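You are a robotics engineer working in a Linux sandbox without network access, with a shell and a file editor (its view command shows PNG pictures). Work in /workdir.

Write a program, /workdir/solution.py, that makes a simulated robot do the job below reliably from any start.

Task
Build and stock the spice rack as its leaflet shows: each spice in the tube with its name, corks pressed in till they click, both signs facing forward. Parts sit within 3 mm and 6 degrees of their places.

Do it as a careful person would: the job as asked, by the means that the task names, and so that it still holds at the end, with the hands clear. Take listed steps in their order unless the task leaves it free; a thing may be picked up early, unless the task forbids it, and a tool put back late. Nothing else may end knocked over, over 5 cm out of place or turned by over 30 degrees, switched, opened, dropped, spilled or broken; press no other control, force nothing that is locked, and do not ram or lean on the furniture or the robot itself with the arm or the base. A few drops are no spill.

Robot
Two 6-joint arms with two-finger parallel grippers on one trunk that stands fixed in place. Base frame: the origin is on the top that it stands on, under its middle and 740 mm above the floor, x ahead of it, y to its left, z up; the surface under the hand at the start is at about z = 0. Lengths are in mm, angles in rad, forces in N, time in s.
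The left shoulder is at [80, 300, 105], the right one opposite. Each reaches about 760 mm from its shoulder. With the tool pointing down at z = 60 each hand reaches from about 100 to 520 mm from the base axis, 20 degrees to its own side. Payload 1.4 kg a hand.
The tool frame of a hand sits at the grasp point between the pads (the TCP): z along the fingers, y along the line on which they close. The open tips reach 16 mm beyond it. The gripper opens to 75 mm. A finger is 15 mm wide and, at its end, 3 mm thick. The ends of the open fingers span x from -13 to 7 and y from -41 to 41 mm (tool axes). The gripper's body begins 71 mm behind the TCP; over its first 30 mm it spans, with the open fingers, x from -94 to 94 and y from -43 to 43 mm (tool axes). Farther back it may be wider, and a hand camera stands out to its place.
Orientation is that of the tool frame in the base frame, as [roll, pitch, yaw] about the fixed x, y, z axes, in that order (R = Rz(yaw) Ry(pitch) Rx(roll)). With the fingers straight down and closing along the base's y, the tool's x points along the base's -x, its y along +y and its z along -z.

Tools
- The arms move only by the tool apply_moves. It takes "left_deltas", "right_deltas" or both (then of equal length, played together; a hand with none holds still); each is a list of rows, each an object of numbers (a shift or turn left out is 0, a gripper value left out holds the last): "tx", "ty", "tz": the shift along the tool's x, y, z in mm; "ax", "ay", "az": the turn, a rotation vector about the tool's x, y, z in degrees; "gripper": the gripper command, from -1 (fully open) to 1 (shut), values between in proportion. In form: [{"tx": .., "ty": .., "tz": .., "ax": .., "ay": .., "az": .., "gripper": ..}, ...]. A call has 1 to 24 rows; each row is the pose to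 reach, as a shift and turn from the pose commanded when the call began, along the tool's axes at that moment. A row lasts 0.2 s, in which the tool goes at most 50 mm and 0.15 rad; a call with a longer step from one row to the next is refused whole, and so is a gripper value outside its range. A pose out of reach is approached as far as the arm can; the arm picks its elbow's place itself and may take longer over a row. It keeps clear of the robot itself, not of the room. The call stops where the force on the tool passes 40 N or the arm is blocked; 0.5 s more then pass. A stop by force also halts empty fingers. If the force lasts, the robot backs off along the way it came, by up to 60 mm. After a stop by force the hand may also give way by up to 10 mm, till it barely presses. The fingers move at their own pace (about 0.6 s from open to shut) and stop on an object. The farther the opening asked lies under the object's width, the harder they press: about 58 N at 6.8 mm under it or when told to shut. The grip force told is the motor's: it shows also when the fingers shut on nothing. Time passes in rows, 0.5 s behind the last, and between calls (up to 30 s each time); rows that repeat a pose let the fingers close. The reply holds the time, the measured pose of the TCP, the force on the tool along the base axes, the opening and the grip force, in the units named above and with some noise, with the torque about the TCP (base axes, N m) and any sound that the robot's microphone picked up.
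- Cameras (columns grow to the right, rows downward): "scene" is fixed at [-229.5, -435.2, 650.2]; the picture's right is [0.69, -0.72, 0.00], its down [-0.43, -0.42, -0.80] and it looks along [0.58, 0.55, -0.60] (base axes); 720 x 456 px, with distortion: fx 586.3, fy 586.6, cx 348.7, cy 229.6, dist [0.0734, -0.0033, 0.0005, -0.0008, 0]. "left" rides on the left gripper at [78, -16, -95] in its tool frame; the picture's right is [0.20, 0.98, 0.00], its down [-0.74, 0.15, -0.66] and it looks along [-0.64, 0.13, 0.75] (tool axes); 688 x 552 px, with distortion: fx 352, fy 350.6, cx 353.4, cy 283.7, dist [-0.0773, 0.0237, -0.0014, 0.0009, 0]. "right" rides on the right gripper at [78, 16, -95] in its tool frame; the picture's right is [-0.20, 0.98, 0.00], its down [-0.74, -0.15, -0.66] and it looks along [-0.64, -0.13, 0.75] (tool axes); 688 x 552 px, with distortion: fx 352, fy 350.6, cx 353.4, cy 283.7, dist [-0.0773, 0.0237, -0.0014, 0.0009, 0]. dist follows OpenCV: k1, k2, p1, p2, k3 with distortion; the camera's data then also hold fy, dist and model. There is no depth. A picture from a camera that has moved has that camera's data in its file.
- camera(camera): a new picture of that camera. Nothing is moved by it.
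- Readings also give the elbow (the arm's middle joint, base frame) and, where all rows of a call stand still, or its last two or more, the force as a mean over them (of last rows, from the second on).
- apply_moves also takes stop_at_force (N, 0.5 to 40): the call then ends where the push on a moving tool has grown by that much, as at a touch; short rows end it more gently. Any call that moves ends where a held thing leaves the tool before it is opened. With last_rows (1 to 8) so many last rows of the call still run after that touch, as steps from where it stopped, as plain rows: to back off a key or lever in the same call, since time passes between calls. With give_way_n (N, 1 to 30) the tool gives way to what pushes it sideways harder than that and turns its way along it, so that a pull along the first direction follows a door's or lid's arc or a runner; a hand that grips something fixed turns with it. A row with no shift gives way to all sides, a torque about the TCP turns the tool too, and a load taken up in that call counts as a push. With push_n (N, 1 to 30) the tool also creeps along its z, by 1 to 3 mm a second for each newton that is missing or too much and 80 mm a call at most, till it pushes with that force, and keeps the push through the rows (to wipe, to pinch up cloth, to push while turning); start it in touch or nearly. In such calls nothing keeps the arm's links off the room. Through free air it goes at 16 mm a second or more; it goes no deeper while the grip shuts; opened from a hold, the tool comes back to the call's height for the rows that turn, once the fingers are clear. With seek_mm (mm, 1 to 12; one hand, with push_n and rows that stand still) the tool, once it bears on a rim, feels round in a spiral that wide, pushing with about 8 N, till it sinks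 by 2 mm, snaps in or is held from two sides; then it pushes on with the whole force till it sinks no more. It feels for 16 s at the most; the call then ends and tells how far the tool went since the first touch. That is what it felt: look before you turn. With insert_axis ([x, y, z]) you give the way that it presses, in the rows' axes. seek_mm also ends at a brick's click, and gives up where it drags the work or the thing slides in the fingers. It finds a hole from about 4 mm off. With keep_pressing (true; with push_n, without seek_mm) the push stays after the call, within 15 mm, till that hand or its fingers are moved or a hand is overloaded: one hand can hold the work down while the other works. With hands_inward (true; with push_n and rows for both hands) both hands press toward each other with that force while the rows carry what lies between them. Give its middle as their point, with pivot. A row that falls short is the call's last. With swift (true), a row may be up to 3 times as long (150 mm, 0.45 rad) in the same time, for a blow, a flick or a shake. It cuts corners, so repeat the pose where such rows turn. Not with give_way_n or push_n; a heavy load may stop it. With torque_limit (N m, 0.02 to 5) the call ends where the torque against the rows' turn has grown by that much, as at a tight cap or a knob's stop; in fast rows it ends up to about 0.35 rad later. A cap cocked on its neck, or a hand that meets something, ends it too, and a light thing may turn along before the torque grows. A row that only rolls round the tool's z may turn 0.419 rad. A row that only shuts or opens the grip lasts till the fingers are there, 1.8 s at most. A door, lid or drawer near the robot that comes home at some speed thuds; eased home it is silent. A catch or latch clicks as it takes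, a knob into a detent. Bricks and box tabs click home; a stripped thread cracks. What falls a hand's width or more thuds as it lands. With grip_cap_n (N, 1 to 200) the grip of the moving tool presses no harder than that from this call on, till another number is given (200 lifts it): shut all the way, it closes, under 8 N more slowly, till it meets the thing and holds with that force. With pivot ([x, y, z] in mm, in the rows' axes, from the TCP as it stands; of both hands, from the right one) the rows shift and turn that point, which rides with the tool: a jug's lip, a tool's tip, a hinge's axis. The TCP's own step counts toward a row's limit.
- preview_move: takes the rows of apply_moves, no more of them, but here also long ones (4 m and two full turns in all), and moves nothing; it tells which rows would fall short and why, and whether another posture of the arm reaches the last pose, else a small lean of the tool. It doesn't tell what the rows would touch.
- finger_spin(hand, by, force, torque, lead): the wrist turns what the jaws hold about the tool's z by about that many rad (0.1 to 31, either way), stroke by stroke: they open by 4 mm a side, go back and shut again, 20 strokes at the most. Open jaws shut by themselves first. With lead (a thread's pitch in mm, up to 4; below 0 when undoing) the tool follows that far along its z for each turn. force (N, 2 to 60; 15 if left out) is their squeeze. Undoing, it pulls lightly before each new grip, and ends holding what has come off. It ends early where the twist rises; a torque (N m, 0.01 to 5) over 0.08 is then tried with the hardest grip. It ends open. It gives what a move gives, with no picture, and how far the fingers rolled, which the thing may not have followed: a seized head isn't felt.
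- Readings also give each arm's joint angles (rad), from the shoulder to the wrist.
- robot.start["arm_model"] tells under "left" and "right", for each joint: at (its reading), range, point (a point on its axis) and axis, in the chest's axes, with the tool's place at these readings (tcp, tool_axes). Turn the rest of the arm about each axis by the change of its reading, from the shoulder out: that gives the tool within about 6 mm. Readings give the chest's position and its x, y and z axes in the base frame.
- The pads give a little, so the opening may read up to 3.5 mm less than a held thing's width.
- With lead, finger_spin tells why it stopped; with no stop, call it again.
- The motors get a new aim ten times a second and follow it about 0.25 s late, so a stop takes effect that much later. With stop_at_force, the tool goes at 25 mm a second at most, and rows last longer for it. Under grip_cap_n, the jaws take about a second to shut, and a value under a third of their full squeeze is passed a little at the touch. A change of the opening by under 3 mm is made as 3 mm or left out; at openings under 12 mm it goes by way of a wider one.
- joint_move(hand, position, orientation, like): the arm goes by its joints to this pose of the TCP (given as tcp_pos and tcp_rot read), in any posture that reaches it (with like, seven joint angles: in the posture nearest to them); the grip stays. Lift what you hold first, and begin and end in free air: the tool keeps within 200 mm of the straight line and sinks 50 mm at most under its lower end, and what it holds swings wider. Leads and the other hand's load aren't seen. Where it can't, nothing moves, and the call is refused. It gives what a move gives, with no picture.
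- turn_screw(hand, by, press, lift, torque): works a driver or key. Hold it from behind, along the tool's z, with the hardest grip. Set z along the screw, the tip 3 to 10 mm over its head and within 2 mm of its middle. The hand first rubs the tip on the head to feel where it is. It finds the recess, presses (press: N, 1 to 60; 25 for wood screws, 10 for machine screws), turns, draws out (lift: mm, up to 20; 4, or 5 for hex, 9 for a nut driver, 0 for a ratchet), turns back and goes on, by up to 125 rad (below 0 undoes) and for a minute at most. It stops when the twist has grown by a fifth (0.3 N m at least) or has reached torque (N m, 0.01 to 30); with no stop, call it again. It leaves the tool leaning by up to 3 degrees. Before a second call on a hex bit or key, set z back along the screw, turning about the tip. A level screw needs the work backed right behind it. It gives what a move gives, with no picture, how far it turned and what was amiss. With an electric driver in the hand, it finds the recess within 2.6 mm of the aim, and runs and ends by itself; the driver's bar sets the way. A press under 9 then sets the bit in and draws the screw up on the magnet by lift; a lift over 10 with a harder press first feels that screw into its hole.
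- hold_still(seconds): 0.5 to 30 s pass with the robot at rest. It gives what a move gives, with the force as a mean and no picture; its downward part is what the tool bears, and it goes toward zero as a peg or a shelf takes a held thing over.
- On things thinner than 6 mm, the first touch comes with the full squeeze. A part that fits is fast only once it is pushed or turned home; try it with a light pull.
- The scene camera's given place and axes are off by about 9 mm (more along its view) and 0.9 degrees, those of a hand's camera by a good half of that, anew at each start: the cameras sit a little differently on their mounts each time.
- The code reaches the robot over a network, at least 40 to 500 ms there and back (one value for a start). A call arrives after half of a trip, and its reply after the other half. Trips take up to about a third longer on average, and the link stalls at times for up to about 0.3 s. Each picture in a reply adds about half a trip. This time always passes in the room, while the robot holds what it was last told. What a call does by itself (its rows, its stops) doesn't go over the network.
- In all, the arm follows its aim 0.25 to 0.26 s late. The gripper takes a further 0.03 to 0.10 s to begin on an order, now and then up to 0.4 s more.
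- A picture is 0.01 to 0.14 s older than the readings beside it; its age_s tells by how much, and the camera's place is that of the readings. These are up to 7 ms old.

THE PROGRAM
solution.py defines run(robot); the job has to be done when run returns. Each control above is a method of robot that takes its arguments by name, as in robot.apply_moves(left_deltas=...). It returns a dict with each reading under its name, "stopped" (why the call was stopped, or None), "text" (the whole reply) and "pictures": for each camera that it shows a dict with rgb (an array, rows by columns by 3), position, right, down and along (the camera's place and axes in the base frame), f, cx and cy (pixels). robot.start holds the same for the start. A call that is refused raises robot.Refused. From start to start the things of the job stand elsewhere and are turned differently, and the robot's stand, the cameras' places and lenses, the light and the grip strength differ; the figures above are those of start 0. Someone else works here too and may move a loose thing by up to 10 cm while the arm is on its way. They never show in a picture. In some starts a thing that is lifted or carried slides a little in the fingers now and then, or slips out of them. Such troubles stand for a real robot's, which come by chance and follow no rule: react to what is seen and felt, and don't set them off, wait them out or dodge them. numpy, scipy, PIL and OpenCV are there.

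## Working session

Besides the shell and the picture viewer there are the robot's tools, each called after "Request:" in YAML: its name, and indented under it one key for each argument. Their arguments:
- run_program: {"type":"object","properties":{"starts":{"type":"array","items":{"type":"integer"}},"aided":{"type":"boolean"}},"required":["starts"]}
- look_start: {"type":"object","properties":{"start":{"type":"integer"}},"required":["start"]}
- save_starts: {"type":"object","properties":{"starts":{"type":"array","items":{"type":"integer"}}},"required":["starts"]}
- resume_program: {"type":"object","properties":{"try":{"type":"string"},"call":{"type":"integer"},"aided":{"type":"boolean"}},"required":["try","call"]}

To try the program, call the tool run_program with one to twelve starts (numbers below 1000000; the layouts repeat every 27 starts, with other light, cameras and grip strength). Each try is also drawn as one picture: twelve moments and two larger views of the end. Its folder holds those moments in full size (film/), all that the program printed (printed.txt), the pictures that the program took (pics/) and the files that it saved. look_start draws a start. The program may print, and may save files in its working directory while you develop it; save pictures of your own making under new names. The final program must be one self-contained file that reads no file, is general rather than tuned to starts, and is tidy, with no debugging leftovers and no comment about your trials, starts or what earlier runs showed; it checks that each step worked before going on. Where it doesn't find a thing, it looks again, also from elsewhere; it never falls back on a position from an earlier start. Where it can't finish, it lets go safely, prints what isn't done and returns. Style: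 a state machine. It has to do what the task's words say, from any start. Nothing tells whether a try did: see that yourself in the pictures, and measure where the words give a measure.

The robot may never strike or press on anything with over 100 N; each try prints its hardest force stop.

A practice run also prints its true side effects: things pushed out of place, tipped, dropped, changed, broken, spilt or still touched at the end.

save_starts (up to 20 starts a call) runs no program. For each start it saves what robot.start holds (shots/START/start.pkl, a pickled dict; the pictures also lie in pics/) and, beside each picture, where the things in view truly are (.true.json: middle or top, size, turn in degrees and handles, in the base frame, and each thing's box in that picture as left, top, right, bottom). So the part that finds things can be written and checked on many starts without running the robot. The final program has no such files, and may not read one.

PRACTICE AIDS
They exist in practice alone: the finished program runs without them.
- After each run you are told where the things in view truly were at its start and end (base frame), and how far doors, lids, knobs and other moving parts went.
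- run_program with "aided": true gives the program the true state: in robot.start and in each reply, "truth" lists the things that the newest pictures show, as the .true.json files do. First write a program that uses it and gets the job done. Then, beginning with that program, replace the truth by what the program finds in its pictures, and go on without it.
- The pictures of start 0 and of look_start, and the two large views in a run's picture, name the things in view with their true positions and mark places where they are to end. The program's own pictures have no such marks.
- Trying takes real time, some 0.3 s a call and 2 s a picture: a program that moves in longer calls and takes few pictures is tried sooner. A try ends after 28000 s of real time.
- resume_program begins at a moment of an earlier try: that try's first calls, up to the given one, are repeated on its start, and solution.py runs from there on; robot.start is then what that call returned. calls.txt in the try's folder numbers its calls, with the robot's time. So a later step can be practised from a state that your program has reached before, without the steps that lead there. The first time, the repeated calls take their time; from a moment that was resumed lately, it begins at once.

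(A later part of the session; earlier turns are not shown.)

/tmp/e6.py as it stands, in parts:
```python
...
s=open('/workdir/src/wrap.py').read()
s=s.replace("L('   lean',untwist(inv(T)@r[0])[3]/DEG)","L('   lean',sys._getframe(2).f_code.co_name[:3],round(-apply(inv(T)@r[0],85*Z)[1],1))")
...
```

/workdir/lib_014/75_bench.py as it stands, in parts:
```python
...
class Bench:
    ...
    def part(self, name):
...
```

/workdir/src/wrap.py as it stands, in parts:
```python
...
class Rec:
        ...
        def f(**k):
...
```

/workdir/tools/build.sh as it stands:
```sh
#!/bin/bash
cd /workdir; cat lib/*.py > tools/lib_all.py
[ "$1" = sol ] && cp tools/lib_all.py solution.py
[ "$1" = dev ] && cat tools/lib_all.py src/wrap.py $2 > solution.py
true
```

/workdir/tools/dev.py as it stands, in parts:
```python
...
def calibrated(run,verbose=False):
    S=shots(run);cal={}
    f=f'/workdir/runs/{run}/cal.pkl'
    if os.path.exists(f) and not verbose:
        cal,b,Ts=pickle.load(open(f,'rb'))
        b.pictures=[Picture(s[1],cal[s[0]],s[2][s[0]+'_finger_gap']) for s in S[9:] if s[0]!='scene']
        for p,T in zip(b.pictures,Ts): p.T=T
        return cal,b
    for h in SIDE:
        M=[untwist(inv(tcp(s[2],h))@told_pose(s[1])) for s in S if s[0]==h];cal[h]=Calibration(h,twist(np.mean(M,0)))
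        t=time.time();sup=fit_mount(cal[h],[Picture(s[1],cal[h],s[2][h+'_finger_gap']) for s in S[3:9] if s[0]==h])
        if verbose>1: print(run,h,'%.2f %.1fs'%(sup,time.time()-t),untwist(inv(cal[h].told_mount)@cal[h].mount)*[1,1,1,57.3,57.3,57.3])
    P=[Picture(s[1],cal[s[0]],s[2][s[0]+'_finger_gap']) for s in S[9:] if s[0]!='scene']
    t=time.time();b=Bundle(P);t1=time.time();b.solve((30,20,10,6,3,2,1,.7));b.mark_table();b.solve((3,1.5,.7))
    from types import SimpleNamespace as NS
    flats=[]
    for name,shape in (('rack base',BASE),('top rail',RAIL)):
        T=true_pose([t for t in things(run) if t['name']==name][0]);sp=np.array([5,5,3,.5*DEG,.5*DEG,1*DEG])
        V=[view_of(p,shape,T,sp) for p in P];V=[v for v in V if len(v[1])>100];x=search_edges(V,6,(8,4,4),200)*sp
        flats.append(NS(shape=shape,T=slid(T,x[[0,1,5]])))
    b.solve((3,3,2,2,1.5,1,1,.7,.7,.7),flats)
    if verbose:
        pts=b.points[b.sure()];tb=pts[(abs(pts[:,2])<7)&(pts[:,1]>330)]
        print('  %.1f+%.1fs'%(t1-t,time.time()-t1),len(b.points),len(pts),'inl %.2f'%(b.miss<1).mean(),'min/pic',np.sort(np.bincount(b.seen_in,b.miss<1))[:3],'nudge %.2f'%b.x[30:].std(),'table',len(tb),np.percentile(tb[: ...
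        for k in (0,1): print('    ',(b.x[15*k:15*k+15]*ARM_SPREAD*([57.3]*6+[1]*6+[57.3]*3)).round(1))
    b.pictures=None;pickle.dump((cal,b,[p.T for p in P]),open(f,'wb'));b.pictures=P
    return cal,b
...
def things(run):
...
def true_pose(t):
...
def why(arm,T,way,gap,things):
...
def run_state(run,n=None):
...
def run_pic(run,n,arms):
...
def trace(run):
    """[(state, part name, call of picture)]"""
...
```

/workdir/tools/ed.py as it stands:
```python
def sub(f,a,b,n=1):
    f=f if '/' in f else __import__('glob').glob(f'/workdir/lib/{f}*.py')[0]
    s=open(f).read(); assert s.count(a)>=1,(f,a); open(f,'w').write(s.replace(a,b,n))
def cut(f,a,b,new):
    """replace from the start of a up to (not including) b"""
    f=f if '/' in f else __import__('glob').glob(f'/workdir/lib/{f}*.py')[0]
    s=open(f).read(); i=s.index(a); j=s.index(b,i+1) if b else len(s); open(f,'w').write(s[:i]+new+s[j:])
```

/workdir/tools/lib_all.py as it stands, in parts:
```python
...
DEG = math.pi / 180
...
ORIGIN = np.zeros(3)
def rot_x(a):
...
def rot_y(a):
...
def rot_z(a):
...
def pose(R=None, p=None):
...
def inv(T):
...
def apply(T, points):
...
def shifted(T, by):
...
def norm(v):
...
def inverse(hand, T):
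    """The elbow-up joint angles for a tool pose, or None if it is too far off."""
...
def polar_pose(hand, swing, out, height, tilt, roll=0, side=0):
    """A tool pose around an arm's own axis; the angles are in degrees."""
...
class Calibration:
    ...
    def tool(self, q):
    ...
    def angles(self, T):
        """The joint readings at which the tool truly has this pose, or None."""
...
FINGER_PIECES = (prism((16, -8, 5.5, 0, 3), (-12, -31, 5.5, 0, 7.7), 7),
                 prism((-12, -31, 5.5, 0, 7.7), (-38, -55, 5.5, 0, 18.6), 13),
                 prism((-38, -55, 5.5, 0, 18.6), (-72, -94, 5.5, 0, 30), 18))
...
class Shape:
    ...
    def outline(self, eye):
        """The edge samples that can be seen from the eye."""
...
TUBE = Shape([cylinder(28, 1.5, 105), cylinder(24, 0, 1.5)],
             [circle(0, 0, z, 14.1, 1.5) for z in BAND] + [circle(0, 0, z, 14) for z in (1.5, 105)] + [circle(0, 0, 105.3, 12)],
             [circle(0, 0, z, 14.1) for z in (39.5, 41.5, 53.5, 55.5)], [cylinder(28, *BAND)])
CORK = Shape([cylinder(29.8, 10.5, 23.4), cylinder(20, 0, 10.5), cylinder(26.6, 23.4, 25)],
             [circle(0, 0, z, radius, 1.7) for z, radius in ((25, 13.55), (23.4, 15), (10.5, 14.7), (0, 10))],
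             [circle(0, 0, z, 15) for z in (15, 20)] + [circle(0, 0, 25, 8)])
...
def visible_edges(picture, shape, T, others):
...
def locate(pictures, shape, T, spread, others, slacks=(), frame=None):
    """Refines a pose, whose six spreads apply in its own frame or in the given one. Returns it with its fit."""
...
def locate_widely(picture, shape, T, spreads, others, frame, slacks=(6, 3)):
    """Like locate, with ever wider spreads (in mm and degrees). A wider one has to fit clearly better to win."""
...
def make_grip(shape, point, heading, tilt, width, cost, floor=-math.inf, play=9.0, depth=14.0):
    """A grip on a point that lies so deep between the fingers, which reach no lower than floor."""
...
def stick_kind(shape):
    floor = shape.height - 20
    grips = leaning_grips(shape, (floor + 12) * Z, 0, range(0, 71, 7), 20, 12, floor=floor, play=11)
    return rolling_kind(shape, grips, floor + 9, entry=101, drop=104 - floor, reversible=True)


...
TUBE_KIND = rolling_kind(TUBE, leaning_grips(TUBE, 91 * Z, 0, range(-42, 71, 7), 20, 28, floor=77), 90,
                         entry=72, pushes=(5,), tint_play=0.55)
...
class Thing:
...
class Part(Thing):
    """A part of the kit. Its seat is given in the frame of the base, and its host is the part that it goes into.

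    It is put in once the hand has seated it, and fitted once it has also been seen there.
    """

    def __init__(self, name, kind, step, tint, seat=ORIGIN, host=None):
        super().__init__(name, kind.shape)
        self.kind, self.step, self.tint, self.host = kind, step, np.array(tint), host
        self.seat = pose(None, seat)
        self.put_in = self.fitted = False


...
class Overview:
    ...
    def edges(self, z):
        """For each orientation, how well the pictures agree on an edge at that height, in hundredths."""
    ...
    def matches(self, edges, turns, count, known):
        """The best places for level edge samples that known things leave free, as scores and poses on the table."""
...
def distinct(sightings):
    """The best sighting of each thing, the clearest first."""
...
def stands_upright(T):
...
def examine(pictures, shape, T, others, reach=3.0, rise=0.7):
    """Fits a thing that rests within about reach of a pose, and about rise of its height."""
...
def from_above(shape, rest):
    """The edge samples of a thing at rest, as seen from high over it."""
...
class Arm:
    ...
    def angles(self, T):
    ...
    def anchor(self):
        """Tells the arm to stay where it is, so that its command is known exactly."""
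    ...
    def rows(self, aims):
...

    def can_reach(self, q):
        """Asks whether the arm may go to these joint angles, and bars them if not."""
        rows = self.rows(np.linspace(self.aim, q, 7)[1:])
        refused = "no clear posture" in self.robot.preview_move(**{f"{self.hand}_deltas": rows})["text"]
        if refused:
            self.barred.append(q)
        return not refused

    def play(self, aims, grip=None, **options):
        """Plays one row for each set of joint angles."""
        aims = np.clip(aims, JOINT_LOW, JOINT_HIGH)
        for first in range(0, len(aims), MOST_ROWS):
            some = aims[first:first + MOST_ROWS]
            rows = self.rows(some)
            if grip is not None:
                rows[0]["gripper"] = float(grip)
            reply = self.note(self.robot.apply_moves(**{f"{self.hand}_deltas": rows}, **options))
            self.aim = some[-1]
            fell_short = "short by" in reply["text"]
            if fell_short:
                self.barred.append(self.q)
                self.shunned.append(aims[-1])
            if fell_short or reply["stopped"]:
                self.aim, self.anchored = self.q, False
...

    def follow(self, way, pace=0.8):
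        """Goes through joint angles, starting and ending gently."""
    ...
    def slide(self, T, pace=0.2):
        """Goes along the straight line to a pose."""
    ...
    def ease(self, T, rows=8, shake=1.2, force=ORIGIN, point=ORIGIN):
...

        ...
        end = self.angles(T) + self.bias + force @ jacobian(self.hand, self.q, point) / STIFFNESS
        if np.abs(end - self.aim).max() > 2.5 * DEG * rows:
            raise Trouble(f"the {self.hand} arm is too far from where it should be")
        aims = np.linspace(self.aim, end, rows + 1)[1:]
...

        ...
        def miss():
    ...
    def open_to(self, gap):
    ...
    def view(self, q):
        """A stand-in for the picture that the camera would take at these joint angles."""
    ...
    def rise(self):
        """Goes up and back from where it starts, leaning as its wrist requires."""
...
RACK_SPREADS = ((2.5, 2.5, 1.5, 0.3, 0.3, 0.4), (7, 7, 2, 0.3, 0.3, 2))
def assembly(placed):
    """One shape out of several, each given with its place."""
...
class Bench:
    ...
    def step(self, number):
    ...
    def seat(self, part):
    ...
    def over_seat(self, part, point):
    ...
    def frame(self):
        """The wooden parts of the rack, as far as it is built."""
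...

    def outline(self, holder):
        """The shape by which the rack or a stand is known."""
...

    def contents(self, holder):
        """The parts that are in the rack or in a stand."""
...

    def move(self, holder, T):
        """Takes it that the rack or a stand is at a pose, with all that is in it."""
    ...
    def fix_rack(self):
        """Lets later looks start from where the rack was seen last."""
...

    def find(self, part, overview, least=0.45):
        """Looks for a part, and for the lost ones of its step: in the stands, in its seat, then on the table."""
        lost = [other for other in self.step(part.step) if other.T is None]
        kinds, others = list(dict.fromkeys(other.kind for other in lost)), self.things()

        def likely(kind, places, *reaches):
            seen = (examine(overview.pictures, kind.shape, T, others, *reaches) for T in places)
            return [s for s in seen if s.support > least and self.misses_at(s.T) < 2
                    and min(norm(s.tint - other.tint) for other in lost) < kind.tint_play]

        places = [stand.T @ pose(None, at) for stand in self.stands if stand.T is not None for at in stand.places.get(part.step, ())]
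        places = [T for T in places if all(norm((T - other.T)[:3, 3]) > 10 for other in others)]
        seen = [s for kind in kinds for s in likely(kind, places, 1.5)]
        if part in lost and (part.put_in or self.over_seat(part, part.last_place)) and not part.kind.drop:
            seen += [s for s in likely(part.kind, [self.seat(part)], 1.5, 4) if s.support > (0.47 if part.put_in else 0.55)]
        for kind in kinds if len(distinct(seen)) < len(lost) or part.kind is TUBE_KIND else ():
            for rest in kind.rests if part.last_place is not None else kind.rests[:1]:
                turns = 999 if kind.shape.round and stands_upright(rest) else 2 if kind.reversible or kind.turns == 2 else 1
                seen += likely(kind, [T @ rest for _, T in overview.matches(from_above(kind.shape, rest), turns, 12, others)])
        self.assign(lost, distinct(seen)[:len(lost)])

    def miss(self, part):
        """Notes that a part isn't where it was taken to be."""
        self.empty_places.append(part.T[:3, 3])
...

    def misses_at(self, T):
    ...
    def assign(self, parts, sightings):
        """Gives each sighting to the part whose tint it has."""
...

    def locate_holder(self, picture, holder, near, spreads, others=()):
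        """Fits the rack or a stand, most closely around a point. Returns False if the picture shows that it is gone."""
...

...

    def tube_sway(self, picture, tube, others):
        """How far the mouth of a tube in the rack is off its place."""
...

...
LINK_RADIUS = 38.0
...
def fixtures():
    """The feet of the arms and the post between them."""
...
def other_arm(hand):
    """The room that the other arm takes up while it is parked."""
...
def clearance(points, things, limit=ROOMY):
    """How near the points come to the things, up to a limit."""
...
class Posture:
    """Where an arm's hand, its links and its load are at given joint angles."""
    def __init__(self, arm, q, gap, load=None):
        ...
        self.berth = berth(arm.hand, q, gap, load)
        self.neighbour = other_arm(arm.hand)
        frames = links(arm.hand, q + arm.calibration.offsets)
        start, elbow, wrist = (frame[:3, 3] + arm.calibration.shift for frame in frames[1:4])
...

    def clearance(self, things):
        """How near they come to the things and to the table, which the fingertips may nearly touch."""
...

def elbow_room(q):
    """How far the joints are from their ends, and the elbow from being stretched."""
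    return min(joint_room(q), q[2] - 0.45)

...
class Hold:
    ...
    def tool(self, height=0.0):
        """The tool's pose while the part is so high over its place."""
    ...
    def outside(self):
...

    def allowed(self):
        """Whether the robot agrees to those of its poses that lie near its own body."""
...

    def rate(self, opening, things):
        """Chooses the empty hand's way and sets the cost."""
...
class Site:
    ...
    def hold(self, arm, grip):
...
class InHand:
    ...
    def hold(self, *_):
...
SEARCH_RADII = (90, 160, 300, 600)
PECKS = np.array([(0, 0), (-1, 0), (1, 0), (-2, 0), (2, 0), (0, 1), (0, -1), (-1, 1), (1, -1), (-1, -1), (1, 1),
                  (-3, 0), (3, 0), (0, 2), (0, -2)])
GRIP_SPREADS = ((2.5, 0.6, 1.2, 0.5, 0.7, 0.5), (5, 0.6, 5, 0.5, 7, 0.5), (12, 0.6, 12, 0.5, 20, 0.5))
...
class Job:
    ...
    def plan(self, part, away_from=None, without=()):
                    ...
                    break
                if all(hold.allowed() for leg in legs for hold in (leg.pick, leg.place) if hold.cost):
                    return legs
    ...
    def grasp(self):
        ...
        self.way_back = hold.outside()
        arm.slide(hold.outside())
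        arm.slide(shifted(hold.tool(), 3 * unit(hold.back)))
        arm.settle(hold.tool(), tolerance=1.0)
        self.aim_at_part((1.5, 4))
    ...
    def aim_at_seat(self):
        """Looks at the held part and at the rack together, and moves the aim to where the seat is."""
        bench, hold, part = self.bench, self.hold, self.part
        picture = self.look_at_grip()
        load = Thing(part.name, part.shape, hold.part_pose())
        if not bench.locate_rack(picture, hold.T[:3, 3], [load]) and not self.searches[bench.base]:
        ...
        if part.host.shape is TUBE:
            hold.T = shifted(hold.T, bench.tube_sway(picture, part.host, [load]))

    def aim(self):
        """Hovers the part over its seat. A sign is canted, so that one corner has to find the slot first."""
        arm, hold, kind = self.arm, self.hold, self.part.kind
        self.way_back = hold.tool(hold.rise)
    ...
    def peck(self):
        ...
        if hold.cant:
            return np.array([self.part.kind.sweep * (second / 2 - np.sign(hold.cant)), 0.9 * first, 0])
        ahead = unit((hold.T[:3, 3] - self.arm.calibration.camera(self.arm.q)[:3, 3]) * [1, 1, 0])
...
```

```bash
cd /workdir && cat > /tmp/a.py <<'EOF'
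from dev import *
import re
name=sys.argv[1]
for run in sorted(r.split('/')[-1] for r in glob.glob('/workdir/runs/02[46]_*')):
    tr=trace(run);ns=[n for s,p,n in tr if s=='AIM' and p==name]
    if not ns: continue
    g=[n for s,p,n in tr if s in('GRASP','REGRIP') and p==name and n<ns[0]][-1]
    arms,B=run_state(run,ns[0]);B.fix_rack();part=[p for p in B.parts if p.name==name][0];part.T=None
    o=''
    for n in ns[:2]:
        p=run_pic(run,n,arms);arm=[a for a in arms if a.hand==p.hand][0]
        ts=[t for t in p.truth if t['name']==name];tb=[t for t in p.truth if t['name']=='rack base']
        if not tb: tb=[t for t in run_pic(run,g,arms).truth if t['name']=='rack base']
        if not(ts and tb): continue
        ts,tb=ts[0],tb[0];Tb=true_pose(tb)
        c=np.array(ts['centre'],float);rel=apply(inv(Tb),c)
        # fit the sign from its true pose
        S0=pose(rot_z(ts['yaw']*DEG),c)@pose(None,-part.shape.middle)
        best=max((locate([p],part.shape,S0@pose(None,part.shape.middle)@pose(rot_y(a*DEG))@pose(None,-part.shape.middle),np.array([3,3,3,1*DEG,2*DEG,1*DEG]),B.things(),(6,3),pose(None,c)) for a in (0,6,-6)),key=lambda f:f[1].support)
        load=Thing('s',part.shape,best[0])
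        for mode in range(3):
            B.move(B.base,B.rack);own=B.frame()
            shape=B.outline(B.base)
            if mode==2:
                own=own+B.step(6);shape=assembly([(q.shape,q.seat[:3,3]) for q in own])
            T,fit=locate_widely(p,shape,B.rack,RACK_SPREADS[:2 if mode==0 else 1],[*B.things(*own),load],pose(None,B.seat(part)[:3,3]))
            e=apply(inv(Tb),apply(T,part.seat[:3,3]))-part.seat[:3,3]
            if mode==0: o+=' | sign%s'%(apply(inv(Tb),apply(best[0],part.shape.middle))-rel).round(1)
            o+=' %d:%.2f%s'%(fit.count,fit.support,e[:2].round(1))
    print(run[4:],re.sub(' +',' ',o),flush=True)
EOF
tools/py /tmp/a.py "header sign"
```

```text
start57  | sign[0.1 9. 0.2] 156:0.54[ 0.9 -1.1] 156:0.54[ 0.9 -1.1] 385:0.62[ 0.9 -1.2] | sign[ 0.9 7.7 -0.2] 165:0.57[ 0.6 -1.3] 165:0.57[ 0.6 -1.3] 393:0.62[ 0.6 -1.2]
start61  | sign[-0.6 2.1 0. ] 35:0.72[-1.3 3.2] 35:0.72[-1.3 3.2] 324:0.66[0.5 2.4] | sign[-0.3 2.3 -0.1] 40:0.76[-2.4 2.7] 40:0.76[-2.4 2.7] 338:0.62[-1.3 2.3]
start65  | sign[0.1 2.4 0.1] 20:0.27[-0.7 2.7] 21:0.12[-1. 2.1] 123:0.56[-2.7 1.5] | sign[-2.2 2. 0.1] 72:0.36[-2. 0.7] 72:0.36[-2. 0.7] 185:0.38[-1.6 1.4]
start69  | sign[-0.1 2.7 -0. ] 48:0.67[-3. 0.7] 48:0.67[-3. 0.7] 326:0.78[-0.3 1.1] | sign[ 0. 1.9 -0. ] 53:0.73[-2.8 0.3] 53:0.73[-2.8 0.3] 317:0.77[0.1 0.6]
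start72  | sign[-0.9 0.4 0.2] 131:0.70[-2.4 -1. ] 131:0.70[-2.4 -1. ] 347:0.73[-2.5 -1.1] | sign[-0.6 0.4 0.8] 127:0.66[-1.6 -1. ] 127:0.66[-1.6 -1. ] 340:0.73[-1.4 -1.1]
start73  | sign[-0.1 1.6 -0. ] 43:0.80[0.2 2.8] 43:0.80[0.2 2.8] 304:0.69[-0. 2.3] | sign[-0.4 1.3 0. ] 53:0.85[-0.2 1.9] 53:0.85[-0.2 1.9] 305:0.75[0.5 1.5]
start74  | sign[-0.5 -1.2 0.6] 148:0.80[-0.8 -4.3] 148:0.80[-0.8 -4.3] 396:0.56[-0.1 -3.5] | sign[ 0.5 -1.7 1.1] 163:0.76[-0.3 -4. ] 163:0.76[-0.3 -4. ] 386:0.60[ 0.2 -3.8]
start77  | sign[-3.6 -5.4 0.4] 118:0.55[-3.3 1.6] 118:0.55[-3.3 1.6] 462:0.61[-2.4 1.8] | sign[-5.3 -0.4 1.4] 101:0.62[-4.3 1.3] 101:0.62[-4.3 1.3] 427:0.55[-2.7 0.3]
start80  | sign[-0.8 1.6 -0.2] 46:0.80[-0.3 0.3] 46:0.80[-0.3 0.3] 328:0.70[0.5 0.1] | sign[-1. 1.6 -0.1] 52:0.76[-0.8 0.2] 52:0.76[-0.8 0.2] 352:0.73[-0.1 0.1]
start104  | sign[-0.6 3.1 1.4] 149:0.75[-2.7 0.1] 149:0.75[-2.7 0.1] 547:0.62[-2.1 -0. ] | sign[ 2.8 -4.8 0.2] 133:0.71[-2.9 -0.1] 133:0.71[-2.9 -0.1] 511:0.62[-2.1 -0.3]
start81  | sign[-1.9 1. 0. ] 16:0.93[-2.5 2.3] 16:0.93[-2.5 2.3] 293:0.66[-2.1 2. ] | sign[-1. 2.1 0.1] 24:0.86[-2.6 3. ] 24:0.86[-2.6 3. ] 310:0.64[-2. 2.6]
start82  | sign[-0.6 2.1 -0.1] 79:0.70[-1.9 2.2] 79:0.70[-1.9 2.2] 406:0.70[-0.4 1.9] | sign[-0.6 2.1 -0.1] 71:0.70[-1.2 2.1] 71:0.70[-1.2 2.1] 397:0.74[-0.4 1.9]
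start83  | sign[-1.6 2.9 -0.8] 39:0.76[-3.1 3. ] 39:0.76[-3.1 3. ] 381:0.68[-1.4 2.8] | sign[-2. 1.7 -1.1] 60:0.64[-2.6 2.2] 60:0.64[-2.6 2.2] 415:0.67[-0.2 1.8]
start86  | sign[-2. 0.3 1.1] 66:0.64[-2.8 -0.7] 66:0.64[-2.8 -0.7] 224:0.52[-1.7 -0.6] | sign[-1.6 0.2 0.7] 74:0.64[-3.1 -0.9] 74:0.64[-3.1 -0.9] 233:0.51[-2.3 -0.7]
start87  | sign[ 1.1 -0.7 0.1] 60:0.68[-1.1 -0.1] 60:0.68[-1.1 -0.1] 363:0.67[-1. 0.2] | sign[ 0.7 -1.5 -0.3] 66:0.65[-2.3 -1.1] 66:0.65[-2.3 -1.1] 358:0.70[-1.9 -0.6]
start89  | sign[-1.3 0.9 0.1] 42:0.70[-2.5 -0.1] 42:0.70[-2.5 -0.1] 329:0.68[-1.7 -0. ] | sign[-1.2 0.8 -0.1] 52:0.67[-2. 0.4] 52:0.67[-2. 0.4] 357:0.70[-2.8 0.3]
start90  | sign[-1.2 2. -0. ] 45:0.70[-9.8 1.9] 44:0.53[-4.5 2.4] 334:0.72[-3.5 1.4] | sign[-0.9 1. -0. ] 3:0.97[-2.2 1.3] 3:0.97[-2.2 1.3] 308:0.69[-3.8 -0.4]
start91  | sign[-0.9 2.9 -0. ] 40:0.58[-2.1 3.8] 40:0.58[-2.1 3.8] 293:0.65[-1.5 3.2] | sign[-0.8 3.2 0.1] 49:0.56[-3.3 3.8] 49:0.56[-3.3 3.8] 330:0.57[-3.4 2.6]
start93  | sign[-0.9 -0.9 0. ] 35:0.78[-4.1 -1.5] 28:0.61[-0.1 -1.2] 342:0.75[-1.8 -1.7] | sign[-0.9 1.1 0.5] 29:0.53[-0.4 0.7] 29:0.53[-0.4 0.7] 324:0.74[-1.1 0.1]
```

```bash
cd /workdir && python - <<'EOF'
import glob,re,collections
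D=collections.defaultdict(list)
for r in sorted(glob.glob('runs/02[46]_*')+glob.glob('runs/019_*')+glob.glob('runs/020_*')):
    try: L=open(r+'/trace.txt').read().split('\n')
    except: continue
    last=None
    for l in L:
        m=re.match(r'AIM #\d+ t\d+ r\d+ (.*) (\d+)$',l)
        if m: last=(m[1],int(m[2]))
        elif l.startswith(('RELEASE','BALANCE')) and last:
            k=last[0].split()[-1] if 'sign' not in last[0] else last[0]
            k='cork' if 'cork' in last[0] else k
            D[k].append(last[1]);last=None
for k,v in D.items(): print(k,len(v),sorted(collections.Counter(v).items()))
EOF
cat > /tmp/a.py <<'EOF'
from dev import *
import re
for run in sorted(r.split('/')[-1] for r in glob.glob('/workdir/runs/02[46]_*')):
    L=open(f'/workdir/runs/{run}/trace.txt').read().split('\n');st='';o=[]
    for l in L:
        if l[:1].isupper(): st=l
        elif 'price' in st and st.startswith('AIM') and l.startswith('   pressed'): o.append(l.split('pressed')[1][:17]+' pk'+st.split()[-1])
    pl=[l.split('sign ')[1][:3] for l in L if l.startswith('   plan price')][:1]
    print(run[4:],pl,o)
EOF
tools/py /tmp/a.py
```

```text
upright 64 [(0, 57), (1, 3), (2, 2), (3, 2)]
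rail 33 [(0, 30), (1, 1), (12, 1), (15, 1)]
tube 93 [(0, 90), (1, 1), (2, 1), (3, 1)]
cinnamon 31 [(0, 31)]
vanilla 31 [(0, 31)]
lemongrass 31 [(0, 30), (1, 1)]
cork 91 [(0, 85), (1, 4), (2, 2)]
price sign 27 [(0, 15), (1, 5), (2, 1), (3, 4), (7, 1), (11, 1)]
header sign 31 [(0, 23), (1, 6), (2, 1), (3, 1)]
start57 ['l49'] [' [-0.5 -1.4  0.4  pk0']
start59 ['l49'] []
start61 ['r49'] [' [-2.4 -0.8  0.9  pk3']
start63 [] []
start65 ['l40'] [' [-0.6 -0.7  0.4  pk0']
start69 ['r50'] [' [-0.2  0.4  0.3  pk0']
start70 [] []
start72 ['l49'] [' [-1.  -1.6  0.7  pk3']
start73 ['l50'] [' [-2.4  0.3  0.5  pk7']
start74 ['l49'] [' [ 0.8 -0.7  0.6  pk0']
start77 ['l49'] [' [-1.8 -0.6  1.6  pk2']
start80 ['r50'] [' [-0.5  1.6  0.4  pk1']
start104 ['l49'] [' [-0.9 -0.7  0.3  pk0']
start81 ['r49'] [' [-1.6  0.5  0.5  pk1']
start82 ['r50'] [' [-0.4 -0.8  0.6  pk0']
start83 ['r49'] [' [-2.5 -0.6  0.8  pk11']
start85 [] []
start86 ['l49'] [' [-1.  -0.6  0.7  pk0']
start87 ['l49'] [' [-0.8 -0.9  0.4  pk1']
start89 ['r49'] [' [-1.   1.1  1.5  pk0']
start90 ['l50'] [' [ 0.1 -0.4  0.2  pk0']
start91 ['l49'] [' [-2.2  0.7  1.   pk3']
start93 ['l50'] [' [-0.9 -0.7  0.4  pk0']
start97 [] []
```

```bash
cd /workdir && cat > /tmp/e1.py <<'EOF'
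from ed import *
# adaptive drop
sub('60','entry=101, drop=104 - floor','entry=101, drop=105 - floor')
sub('90','''            hold.T = shifted(hold.T, bench.tube_sway(picture, part.host, [load]))
''','''            hold.T = shifted(hold.T, bench.tube_sway(picture, part.host, [load]))
        if part.kind.drop:
            tips = apply(hold.T @ hold.grip.tool, FINGER_PIECES[0])[:, 2].min()
            hold.T = shifted(hold.T, max(0.0, apply(part.host.T, (TUBE.height + 4) * Z)[2] - tips) * Z)
''')
sub('90','''"""Looks at the held part and at the rack together, and moves the aim to where the seat is."""''',
'''"""Looks at the held part and at the rack together, and moves the aim to where the seat is.

        A spice is let go so high that the fingertips stay out of its tube.
        """''')
# ease
sub('70','''        if np.abs(end - self.aim).max() > 2.5 * DEG * rows:
''','''        rows = max(rows, math.ceil(np.abs(end - self.aim).max() / (2.5 * DEG)))
        if rows > 18:
''')
sub('70','''        refused = "no clear posture" in self.robot.preview_move(**{f"{self.hand}_deltas": rows})["text"]
''','''        answer = self.robot.preview_move(**{f"{self.hand}_deltas": rows})["text"]
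        refused = "no clear posture" in answer and "other arm" not in answer
''')
sub('70','''"""Asks whether the arm may go to these joint angles, and bars them if not."""''','''"""Asks whether the arm may go to these joint angles, once the other is out of the way. Bars them if not."""''')
# corks as landmarks
cut('75','''    def outline(self, holder):''','''    def contents(self''','''    def outline(self, holder, landmarks=()):
        """The shape by which the rack or a stand is known."""
        if holder is self.base:
            return assembly([(part.shape, part.seat[:3, 3]) for part in (*self.frame(), *landmarks)])
        flat = [(part.shape, at) for step, places in holder.places.items() for part, at in zip(self.step(step), places)
                if not (part.fitted or part.shape.round)]
        return assembly([(holder.shape, ORIGIN), *flat])

''')
cut('75','''    def locate_holder(self''','''    def tube_sway(''','''    def locate_holder(self, picture, holder, near, spreads, others=(), landmarks=()):
        """Fits the rack or a stand, most closely around a point. Returns False if the picture shows that it is gone."""
        own = self.frame() if holder is self.base else [holder, *(part for part in self.contents(holder) if not part.shape.round)]
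        shape, others = self.outline(holder, landmarks), [*self.things(*own, *landmarks), *others]
        if len(visible_edges(picture, shape, holder.T, others)) < FEW_EDGES:
            corks = self.step(6)
            if holder is self.base and not landmarks and all(cork.fitted for cork in corks):
                return self.locate_holder(picture, holder, near, spreads, others, corks)
        T, fit = locate_widely(picture, shape, holder.T, spreads, others, pose(None, near))
        if fit.support > 0.4:
            self.move(holder, T)
        return fit.support > 0.4 or fit.count < 60

    def locate_rack(self, picture, near, others=()):
        self.move(self.base, self.rack)
        return self.locate_holder(picture, self.base, near, RACK_SPREADS, others)

''')
cut('75','''    def locate_holder(self''','''    def tube_sway(''','''    def locate_holder(self, picture, holder, near, spreads, others=(), landmarks=()):
        """Fits the rack or a stand, most closely around a point. Returns False if the picture shows that it is gone."""
        own = self.frame() if holder is self.base else [holder, *(part for part in self.contents(holder) if not part.shape.round)]
        others = [*self.things(*own, *landmarks), *others]
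        T, fit = locate_widely(picture, self.outline(holder, landmarks), holder.T, spreads, others, pose(None, near))
        if fit.support > 0.4:
            self.move(holder, T)
        return fit.support > 0.4 or fit.count < 60

    def locate_rack(self, picture, near, others=()):
        """Fits the rack. Once it is stocked, its corks serve as landmarks where little of its frame is in view."""
        self.move(self.base, self.rack)
        corks = self.step(6)
        shown = visible_edges(picture, self.outline(self.base), self.rack, [*self.things(*self.frame()), *others])
        landmarks = corks if len(shown) < 100 and all(cork.fitted for cork in corks) else ()
        return self.locate_holder(picture, self.base, near, RACK_SPREADS, others, landmarks)

''')
# priors in find
cut('75','''    def find(self, part''','''    def miss(self''','''    def find(self, part, overview, least=0.45):
        """Looks for a part, and for the lost ones of its step: in the stands, in its seat, then on the table."""
        lost = [other for other in self.step(part.step) if other.T is None]
        kinds, others = list(dict.fromkeys(other.kind for other in lost)), self.things()

        def likely(kind, places, *reaches):
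            seen = (examine(overview.pictures, kind.shape, T, others, *reaches) for T in places)
            seen = (replace(s, support=s.support + max(other.expects(s) for other in lost)) for s in seen)
            return [s for s in seen if s.support > least and self.misses_at(s.T) < 2
                    and min(norm(s.tint - other.tint) for other in lost) < kind.tint_play]

        places = [stand.T @ pose(None, at) for stand in self.stands if stand.T is not None for at in stand.places.get(part.step, ())]
        places = [T for T in places if all(norm((T - other.T)[:3, 3]) > 10 for other in others)]
        seen = [s for kind in kinds for s in likely(kind, places, 1.5)]
        if part in lost and (part.put_in or self.over_seat(part, part.last_place)) and not part.kind.drop:
            seen += [s for s in likely(part.kind, [self.seat(part)], 1.5, 4) if s.support > (0.55 if part.put_in else 0.63)]
        for kind in kinds if len(distinct(seen)) < len(lost) or part.kind is TUBE_KIND else ():
            for rest in kind.rests if part.handled or least < 0.4 else kind.rests[:1]:
                turns = 999 if kind.shape.round and stands_upright(rest) else 2 if kind.reversible or kind.turns == 2 else 1
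                seen += likely(kind, [T @ rest for _, T in overview.matches(from_above(kind.shape, rest), turns, 12, others)])
        self.assign(lost, distinct(seen)[:len(lost)])

''')
sub('60','''        self.put_in = self.fitted = False
''','''        self.handled = self.put_in = self.fitted = False

    def expects(self, sighting):
        """How much a sighting gains or loses by how likely it is that the lost part is there, and lies that way."""
        if self.last_place is None:
            return 0.0
        fell = not stands_upright(sighting.T) and not self.handled
        return np.interp(norm((sighting.middle - self.last_place)[:2]), (120, 300), (0.08, -0.08)) - 0.1 * fell
''')
sub('60','''    It is put in once the hand has seated it, and fitted once it has also been seen there.''','''    It is handled once the fingers have been at it, put in once they have seated it, and fitted once they have let go.''')
sub('90','''        arm.slide(hold.outside())
        arm.slide(shifted(hold.tool(), 3''','''        arm.slide(hold.outside())
        self.part.handled = True
        arm.slide(shifted(hold.tool(), 3''')
# pecks
sub('90','''PECKS = np.array([(0, 0), (-1, 0), (1, 0), (-2, 0), (2, 0), (0, 1), (0, -1), (-1, 1), (1, -1), (-1, -1), (1, 1),
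                  (-3, 0), (3, 0), (0, 2), (0, -2)])''','''PECKS = ((0, 0), (-1, 0), (1, 0), (-2, 0), (2, 0), (0, 1), (0, -1), (-3, 0), (3, 0), (-1, 1), (1, -1), (-1, -1), (1, 1),
         (0, 2), (0, -2))''')
sub('90','0.9 * first, 0])','0.9 * first - 0.6, 0])')
EOF
tools/py /tmp/e1.py && tools/build.sh dev && for r in 82 91; do grep -B12 -A6 -m1 "fell short" runs/026_start$r/trace.txt | grep -v "   pic" | cut -c1-220; done
```

```text
   pressed [-1.2  0.6 -1.4 -0.4  0.   0.9]
RELEASE #425 t1318 r1148 cork of the blue tube
CHECK #427 t1321 r1150 cork of the blue tube
    locate_holder sup 0.76 n 248 [ 1.   1.5 -0.  -0.   0.1  0.1] w2.5
    judge:cork of the blue tube sup 0.76 n 153 [ 0.3 -0.  -0.2 -0.3  0.1  0. ] w1
   plan cork of the green tube l13(0.8,0.3) cpu100
REACH #428 t1321 r1154 cork of the green tube [ 148.8 -172.2    0.9]
    spot         sup 0.82 n 152 [-0.4 -1.6  1.7  0.1  0.1  0. ] w2.5
GRASP #431 t1329 r1157 cork of the green tube
   short apply_moves 433 arm can: row 6 (row 6: the arm would meet the robot's body; short by 4.0 mm and 0.0 rad)
  TROUBLE the left arm didn't get through: it fell short
RECOVER #433 t1332 r1158 cork of the green tube
   plan cork of the green tube l20(0.6,0.3) cpu102
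REACH #436 t1336 r1163 cork of the green tube [ 148.3 -173.8    2.5]
    spot         sup 0.79 n 156 [ 0.2  0.2  0.6 -0.   0.1  0. ] w2.5
GRASP #439 t1341 r1166 cork of the green tube
   pressed [-0.5 -0.3  0.9  0.2 -0.5  0.3]
RELEASE #267 t807 r847 blue tube
CHECK #269 t811 r848 blue tube
    locate_holder sup 0.71 n 487 [ 0.9  0.8 -0.4 -0.   0.2  0.2] w2.5
    judge:blue tube sup 0.67 n 105 [ 0.4 -0.5  0.8 -0.3 -0.2  0. ] w1
   plan green tube r69(1.3,2.0) cpu85
REACH #270 t811 r851 green tube [161.8 298.1   1.4]
    spot         sup 0.64 n 145 [ 1.1  3.7  6.   0.2 -0.2  0. ] w2.5
GRASP #275 t829 r857 green tube
   short apply_moves 278 he arm can: row 1 (row 1: the arm would meet the other arm; short by 6.0 mm and 0.017 rad)
  TROUBLE the right arm didn't get through: it fell short
RECOVER #278 t834 r859 green tube
   plan green tube r75(1.0,1.6) cpu87
REACH #281 t838 r862 green tube [163.  302.    7.5]
    spot         sup 0.70 n 141 [ 0.9  0.6  0.9  0.1 -0.   0. ] w2.5
GRASP #284 t842 r865 green tube
```

```bash
cd /workdir && cat > /tmp/e1.py <<'EOF'
from ed import *
cut('70','''    def can_reach(self''','''    def play(''','''    def can_reach(self, q, other_parked):
        """Asks whether the arm may go to these joint angles with the other arm parked, and bars them if not."""
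        answer = self.robot.preview_move(**{f"{self.hand}_deltas": self.rows(np.linspace(self.aim, q, 7)[1:])})["text"]
        refused = "no clear posture" in answer and (other_parked or "other arm" not in answer)
        if refused:
            self.barred.append(q)
        return not refused

''')
cut('80','''    def allowed(self''','''    def rate(''','''    def allowed(self, other_parked):
        """Whether the robot agrees to those of its poses that lie near its own body."""
        poses = (self.tool(), self.tool(self.rise), self.outside())
        postures = [Posture(self.arm, self.arm.angles(T), self.grip.opening) for T in poses]
        return all(self.arm.can_reach(p.q, other_parked) for p in postures if p.berth < 50 or p.near_body())

''')
sub('80','''

def elbow_room(q):''','''
    def near_body(self):
        return min(clearance(self.points, self.body, 40), clearance(self.bones, self.body, 80) - LINK_RADIUS) < 40


def elbow_room(q):''')
sub('80','''        self.neighbour = other_arm(arm.hand)
''','''        self.neighbour = other_arm(arm.hand)
''')
sub('80','''        return min(clearance(self.points, self.body, 40), clearance(self.bones, self.body, 80) - LINK_RADIUS) < 40
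''','''        body = (*fixtures(), self.neighbour)
        return clearance(self.points, body, 40) < 40 or clearance(self.bones, body, 70) < 70
''')
sub('90','if all(hold.allowed() for leg','if all(hold.allowed(hold.arm is self.arm) for leg')
EOF
tools/py /tmp/e1.py; sed -n '40,70p' lib/20_hand.py; cat > /tmp/a.py <<'EOF'
from dev import *
arms,B=run_state('026_start97',425);B.fix_rack();arm=arms[0]
part=B.step(6)[0];print(part.T[:3,3],arm.calibration.shift,np.degrees(arm.calibration.offsets))
rng=np.random.default_rng(0);out=[];th=B.things(part)
for k in range(6000):
    hd,tilt,side,off=rng.uniform((-180,-70,-15,0),(180,60,15,6))
    g=make_grip(CORK,(off,0,19),0,tilt,30,0,11.5,depth=7)
    T=part.T@pose(rot_z(hd*DEG))@pose(None,19*Z)@pose(rot_x(side*DEG))@pose(None,-19*Z)@g.tool
    q=arm.calibration.angles(T)
    if q is None or elbow_room(q)<1.5*DEG: continue
    p=Posture(arm,q,42);out.append((p.berth,p.clearance(th),hd,tilt,side,off,*np.degrees(q)))
out=np.array(out);np.set_printoptions(precision=0)
print(len(out));o=out[out[:,1]>1.5];print(o[np.argsort(-o[:,0])[:10]]);print(out[np.argsort(-out[:,0])[:5]])
EOF
tools/py /tmp/a.py
```

```text
def hand_cloud(hand, gap):
    return np.vstack(fingers(gap) + list(PALM_PIECES) + [piece * [1, SIDE[hand], 1] for piece in CAMERA_PIECES])


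def distance_from_rod(points, a, b):
    share = np.clip((points - a) @ (b - a) / ((b - a) @ (b - a)), 0, 1)
    return norm(points - a - share[:, None] * (b - a))


def berth(hand, q, gap, load=None):
    """About how much nearer a hand and its load may come to the arm's own foot and upper link, or to the post."""
    frames = links(hand, q)
    foot, start, elbow = (frame[:3, 3] for frame in frames[:3])
    rods = ((foot + (0, -72, -89), foot + (0, 72, -89), 44), (foot - 40 * Z, start, 45), (start, elbow, 34), (ORIGIN, 55 * Z, 52))
    points = apply(frames[-1], np.vstack([(78, -16 * SIDE[hand], -95), *fingers(gap), *([] if load is None else [load])]))
    camera_radius = 20 * (np.arange(len(points)) == 0)
    return min((distance_from_rod(points, a, b) - camera_radius).min() - radius for a, b, radius in rods)


def finger_outline(hand, gap):
    """Samples of those edges of the fingers that their own camera sees against the background."""
    samples = []
    for side in (-1, 1):
        for name, (a, b) in FINGER_LINES.items():
            if name == "back" and gap < (60 if side * SIDE[hand] < 0 else 30):
                continue
            samples.append(line(finger_points(a, gap, side), finger_points(b, gap, side), 2.0))
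    return np.vstack(samples)

[129.11 351.05   1.2 ] [3.64 4.93 4.13] [ 1.02  0.36 -0.31  0.92  2.85 -1.89]
3910
[[ 11.   9. -19. -24. -13.   5.  11.  -1. 140.  67.  -5.  35.]
 [ 11.   6. -19. -27.  -8.   4.   7.  -1. 140.  67.  -8.  30.]
 [ 11.   2. -32. -42.  -6.   6.  -8.  13. 138.  69. -15.  25.]
 [ 10.   2.  -8. -25. -11.   5.  15.   0. 139.  67.  -4.  28.]
 [ 10.   4.   0. -32. -12.   1.  20.   8. 136.  69.  -4.  26.]
 [ 10.  15. -30. -24. -14.   6.   5.  -2. 141.  67.  -6.  40.]
 [ 10.  10. -23. -20. -10.   5.   9.  -8. 143.  66.  -6.  36.]
 [  9.   9. -41. -39.  -6.   6. -14.   8. 141.  67. -16.  27.]
 [  9.  11. -13. -14. -15.   2.  22.  -9. 143.  66.   0.  40.]
 [  9.  15. -38. -31.  -8.   5.  -8.   1. 142.  67. -13.  33.]]
[[ 19. -47.   4. -67. -10.   5.  14.  41. 122.  84.  -9.  15.]
 [ 19. -48.  -6. -66. -13.   6.   8.  40. 123.  82. -11.  20.]
 [ 17. -41. -13. -69.  -7.   5.   1.  41. 124.  82. -14.  14.]
 [ 17. -32.  -1. -56. -12.   5.  13.  32. 126.  78.  -8.  20.]
 [ 17. -36. -19. -69. -13.   4.  -2.  41. 125.  82. -15.  21.]]
```

```bash
cd /workdir && cat > /tmp/a.py <<'EOF'
from dev import *
arms,B=run_state('026_start97',425);B.fix_rack();arm=arms[0]
part=B.step(6)[0];th=B.things(part);np.set_printoptions(precision=0)
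site=B.site(part,part.T,th);print(site.rise)
out=[]
for g in part.kind.grips[:14]:
  for k,P in enumerate(site.poses):
    T=P@g.tool;q=arm.calibration.angles(T)
    if q is None or elbow_room(q)<1.5*DEG: continue
    p=Posture(arm,q,g.opening)
    if p.berth>-6 and p.clearance(th)>1: out.append((round(p.berth),round(p.clearance(th)),k,np.degrees(q),why(arm,T,site.rise*Z,30,th),[why(arm,T,T[:3,:3]@e,g.opening,th) for e in g.exits]))
for o in sorted(out,key=lambda o:-o[0])[:10]: print(*o)
EOF
tools/py /tmp/a.py; grep "short preview" runs/026_start97/trace.txt | wc -l;  grep "short preview" runs/026_start97/trace.txt | cut -c1-140
```

```text
20
5 3 21 [-21.   9. 143.  66. -20.  21.] arm fo:3 ['arm fo:3', 'card s:3', 'arm fo:3', 'card s:-8', 'berth', 'arm fo:-11', 'berth']
2 5 22 [-10.  12. 139.  68. -17.  18.] arm fo:5 ['arm fo:5', 'price :2', 'arm fo:5', 'card s:-8', 'arm fo:5', 'arm fo:-11', 'berth']
2 2 21 [-19.   0. 145.  65. -18.  25.] arm fo:2 ['arm fo:2', 'arm fo:2', 'arm fo:2', 'price :2', 'berth', 'arm fo:-7', 'berth']
-5 10 3 [ 41.  18. 131.  72.  -1.  -1.] arm fo:16 ['berth', 'berth', 'berth', 'berth', 'berth', 'berth', 'berth']
-5 3 20 [-32.   5. 147.  65. -22.  24.] berth ['berth', 'berth', 'berth', 'berth', 'berth', 'berth', 'berth']
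-5 11 2 [ 31.  11. 134.  69.  -4.   3.] berth ['berth', 'berth', 'berth', 'berth', 'berth', 'berth', 'berth']
-5 10 3 [ 40.  11. 134.  69.  -1.  -1.] arm fo:11 ['berth', 'berth', 'berth', 'berth', 'berth', 'berth', 'berth']
4
   short preview_move 361 l short: row 6 (row 6: the arm would meet the robot's body; short by 18.0 mm and 0.105 rad; no clear posture reach
   short preview_move 362 l short: row 6 (row 6: the arm would meet the robot's body; short by 32.0 mm and 0.209 rad; no clear posture reach
   short preview_move 363 l short: row 6 (row 6: the arm would meet the robot's body; short by 15.0 mm and 0.087 rad; no clear posture reach
   short preview_move 395 l short: row 6 (row 6: the arm would meet the robot's body; short by 28.0 mm and 0.209 rad; no clear posture reach
```

```bash
cd /workdir && cat > /tmp/a.py <<'EOF'
from dev import *
arms,B=run_state('026_start97',425);B.fix_rack();arm=arms[0]
part=B.step(6)[0]
rng=np.random.default_rng(0);out=[];th=B.things(part)
while len(out)<450:
    hd,tilt,side,off,gap=rng.uniform((-180,-55,-18,0,38),(180,30,18,6,48))
    g=make_grip(CORK,(off,0,19),0,tilt,30,0,11.5,depth=7)
    T=part.T@pose(rot_z(hd*DEG))@pose(None,19*Z)@pose(rot_x(side*DEG))@pose(None,-19*Z)@g.tool
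    q=arm.calibration.angles(T)
    if q is None or elbow_room(q)<1.5*DEG: continue
    p=Posture(arm,q,gap)
    if p.berth>-8 and p.clearance(th)>1.5 and rng.uniform()<(p.berth+10)/18: out.append((p.berth,p.clearance(th),hd,tilt,side,off,*q))
np.save('/workdir/view/cand.npy',np.array(out));print(np.histogram(np.array(out)[:,0]))
EOF
tools/py /tmp/a.py; cat > src/near.py <<'EOF'
def HOOK(job):
    arm=job.arms[0];C=np.load('/workdir/view/cand.npy');res=[]
    arm.rise();arm.anchor();arm.follow([inverse('left',polar_pose('left',30,220,200,10))]);arm.open_to(44)
    for c in C:
        t=arm.robot.preview_move(left_deltas=arm.rows(np.linspace(arm.aim,c[6:],7)[1:]))['text'];res.append(t)
    pickle.dump(res,open('res.pkl','wb'));print(sum('short by' not in t for t in res),sum('no clear' not in t for t in res))
    raise SystemExit
EOF
tools/build.sh dev src/near.py
```

```text
(array([53, 52, 52, 44, 48, 49, 78, 51, 19,  4]), array([-7.98, -5.7 , -3.42, -1.14,  1.14,  3.42,  5.7 ,  7.98, 10.26, 12.54, 14.82]))
```

Request:
run_program:
  starts: [97]
  aided: true

```text
start 97: the program ran to its end; ended at 32 s after 454 calls; force stops 0; side effects: none; picture: runs/027_start97/film.png
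truly, at the start (base frame, mm): rack base middle [358.0, 416.0, 11.0], turned -93.0 degrees; top rail middle [130.0, 438.0, 6.0], turned 170.0 degrees; rack upright middle [327.0, 243.0, 42.0], turned -90.0 degrees; rack upright middle [327.0, 187.0, 42.0], turned -90.0 degrees; red-labelled tube middle [214.0, 709.0, 53.0], turned -53.0 degrees; long cinnamon bark middle [377.0, 599.0, 45.0], turned -90.0 degrees; blue-labelled tube middle [120.0, 609.0, 53.0], turned 42.0 degrees; vanilla pod bundle middle [287.0, 599.0, 47.0], turned -90.0 degrees; green-labelled tube middle [125.0, 673.0, 53.0], turned -178.0 degrees; lemongrass stalk middle [197.0, 599.0, 47.0], turned -90.0 degrees; header sign middle [401.0, 215.0, 90.0], turned -90.0 degrees; price sign middle [260.0, 215.0, 23.0], turned -90.0 degrees; cork stopper middle [174.0, 213.0, 13.0], turned 47.0 degrees; cork stopper middle [116.0, 100.0, 13.0], turned 14.0 degrees; cork stopper middle [132.0, 349.0, 13.0], turned 50.0 degrees; ring burr middle [397.0, -295.0, 10.0], turned -55.0 degrees
truly, at the end (base frame, mm): rack base middle [358.0, 416.0, 11.0], turned -93.0 degrees; top rail middle [130.0, 438.0, 6.0], turned 170.0 degrees; rack upright middle [327.0, 243.0, 42.0], turned -90.0 degrees; rack upright middle [327.0, 187.0, 42.0], turned -90.0 degrees; red-labelled tube middle [214.0, 709.0, 53.0], turned -53.0 degrees; long cinnamon bark middle [377.0, 599.0, 45.0], turned -90.0 degrees; blue-labelled tube middle [120.0, 609.0, 53.0], turned 42.0 degrees; vanilla pod bundle middle [287.0, 599.0, 47.0], turned -90.0 degrees; green-labelled tube middle [125.0, 673.0, 53.0], turned -178.0 degrees; lemongrass stalk middle [197.0, 599.0, 47.0], turned -90.0 degrees; header sign middle [401.0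, 215.0, 90.0], turned -90.0 degrees; price sign middle [260.0, 215.0, 23.0], turned -90.0 degrees; cork stopper middle [174.0, 213.0, 13.0], turned 47.0 degrees; cork stopper middle [116.0, 100.0, 13.0], turned 14.0 degrees; cork stopper middle [132.0, 349.0, 13.0], turned 50.0 degrees; ring burr middle [397.0, -295.0, 10.0], turned -55.0 degrees
292 293
```

```bash
cd /workdir && cat > /tmp/a.py <<'EOF'
from dev import *
C=np.load('/workdir/view/cand.npy');R=pickle.load(open('/workdir/runs/027_start97/res.pkl','rb'))
ok=np.array(['short by' not in t for t in R]);Q=np.degrees(C[:,6:]);np.set_printoptions(precision=0)
for lo in range(-8,14,4):
    m=(C[:,0]>=lo)&(C[:,0]<lo+4);print(lo,m.sum(),'%.2f'%ok[m].mean())
def tab(name,v,edges):
    print(name,' '.join('%d:%d/%d'%(a,ok[(v>=a)&(v<b)].sum(),((v>=a)&(v<b)).sum()) for a,b in zip(edges,edges[1:])))
tab('hd',C[:,2],range(-120,121,20));tab('tilt',C[:,3],range(-55,31,10));tab('side',C[:,4],range(-18,19,4));tab('off',C[:,5],range(0,7))
tab('q3',Q[:,2],range(124,152,3));tab('q6',Q[:,5],range(-60,100,15));tab('q2',Q[:,1],range(-30,40,8))
m=abs(C[:,4])<4
print(np.c_[C[m][:,:6],Q[m],ok[m]][np.argsort(-C[m][:,0])][:28])
EOF
tools/py /tmp/a.py
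```

```text
-8 87 0.15
-4 98 0.45
0 73 0.71
4 119 0.93
8 65 0.98
12 8 1.00
hd -120:0/0 -100:0/0 -80:4/16 -60:60/101 -40:98/127 -20:47/54 0:13/22 20:31/40 40:34/42 60:5/35 80:0/11 100:0/0
tilt -55:12/15 -45:84/111 -35:104/135 -25:72/91 -15:16/59 -5:3/24 5:1/8 15:0/4
side -18:84/133 -14:74/89 -10:53/72 -6:29/39 -2:9/26 2:7/15 6:4/13 10:11/25 14:21/38
off 0:43/64 1:27/53 2:55/81 3:56/84 4:51/79 5:60/89
q3 124:0/0 127:12/12 130:35/39 133:23/47 136:27/34 139:76/84 142:106/131 145:12/86 148:1/15
q6 -60:0/7 -45:4/22 -30:20/33 -15:20/26 0:17/28 15:60/93 30:154/177 45:17/44 60:0/11 75:0/2
q2 -30:2/14 -22:4/56 -14:43/69 -6:89/102 2:73/99 10:56/79 18:25/25 26:0/0
[[ 10.   9. -39. -39.  -3.   6. -14.   8. 141.  67. -17.  24.   1.]
 [  8.   8. -44. -41.  -2.   4. -18.   8. 142.  67. -18.  24.   1.]
 [  8.   6. -35. -31.  -4.   4.  -8.  -1. 143.  66. -14.  28.   1.]
 [  8.   3. -28. -33.  -3.   4.  -5.   3. 141.  67. -14.  24.   0.]
 [  7.   5. -33. -30.  -3.   3.  -7.  -1. 143.  66. -14.  27.   1.]
 [  7.   9. -45. -39.  -3.   4. -18.   6. 143.  66. -18.  26.   1.]
 [  7.   6. -40. -44.  -2.   1. -16.  13. 141.  68. -19.  22.   0.]
 [  7.   4. -46. -40.  -1.   2. -20.   6. 144.  66. -19.  24.   0.]
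 [  7.   2. -41. -33.  -0.   6. -15.  -1. 144.  65. -17.  25.   0.]
 [  7.  11. -46. -37.  -4.   5. -17.   3. 144.  66. -17.  28.   1.]
 [  6.   2. -31. -25.  -2.   4.  -4.  -7. 145.  65. -13.  29.   1.]
 [  6.   5. -44. -43.  -1.   4. -20.  10. 142.  67. -19.  21.   0.]
 [  5.   3. -34. -46.  -3.   1. -11.  16. 139.  69. -17.  21.   1.]
 [  4.   2. -30. -37.  -1.   1.  -8.   6. 141.  67. -16.  22.   0.]
 [  4.   2. -27. -49.  -1.   0.  -8.  20. 136.  70. -17.  17.   1.]
 [  4.   2. -42. -35.  -0.   2. -16.   0. 145.  66. -18.  25.   0.]
 [  4.   6. -47. -39.  -2.   2. -20.   5. 144.  66. -19.  25.   0.]
 [  4.   5. -47. -37.  -1.   4. -20.   2. 145.  66. -18.  26.   1.]
 [  4.   3. -45. -37.  -1.   1. -18.   2. 145.  66. -19.  25.   0.]
 [  4.   3. -53. -43.   0.   1. -27.   7. 146.  66. -21.  23.   0.]
 [  3.   3. -31. -22.  -4.   5.  -2. -10. 145.  65. -11.  32.   1.]
 [  3.   2. -54. -42.  -1.   5. -27.   7. 145.  66. -20.  24.   0.]
 [  2.   3. -48. -36.  -0.   3. -20.   1. 146.  65. -19.  25.   0.]
 [  2.   6.  34. -40.   1.   6.  33.  16. 131.  71.  -4.   1.   1.]
 [  2.   4. -53. -42.  -1.   1. -26.   7. 145.  66. -21.  24.   0.]
 [  2.  16.  39. -40.  -0.   6.  37.  17. 131.  71.  -2.   1.   1.]
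 [  1.   3.  32. -39.   3.   6.  31.  15. 132.  71.  -5.  -0.   1.]
 [  1.   5.  33. -46.  -4.   4.  34.  22. 129.  74.  -2.   6.   1.]]
```

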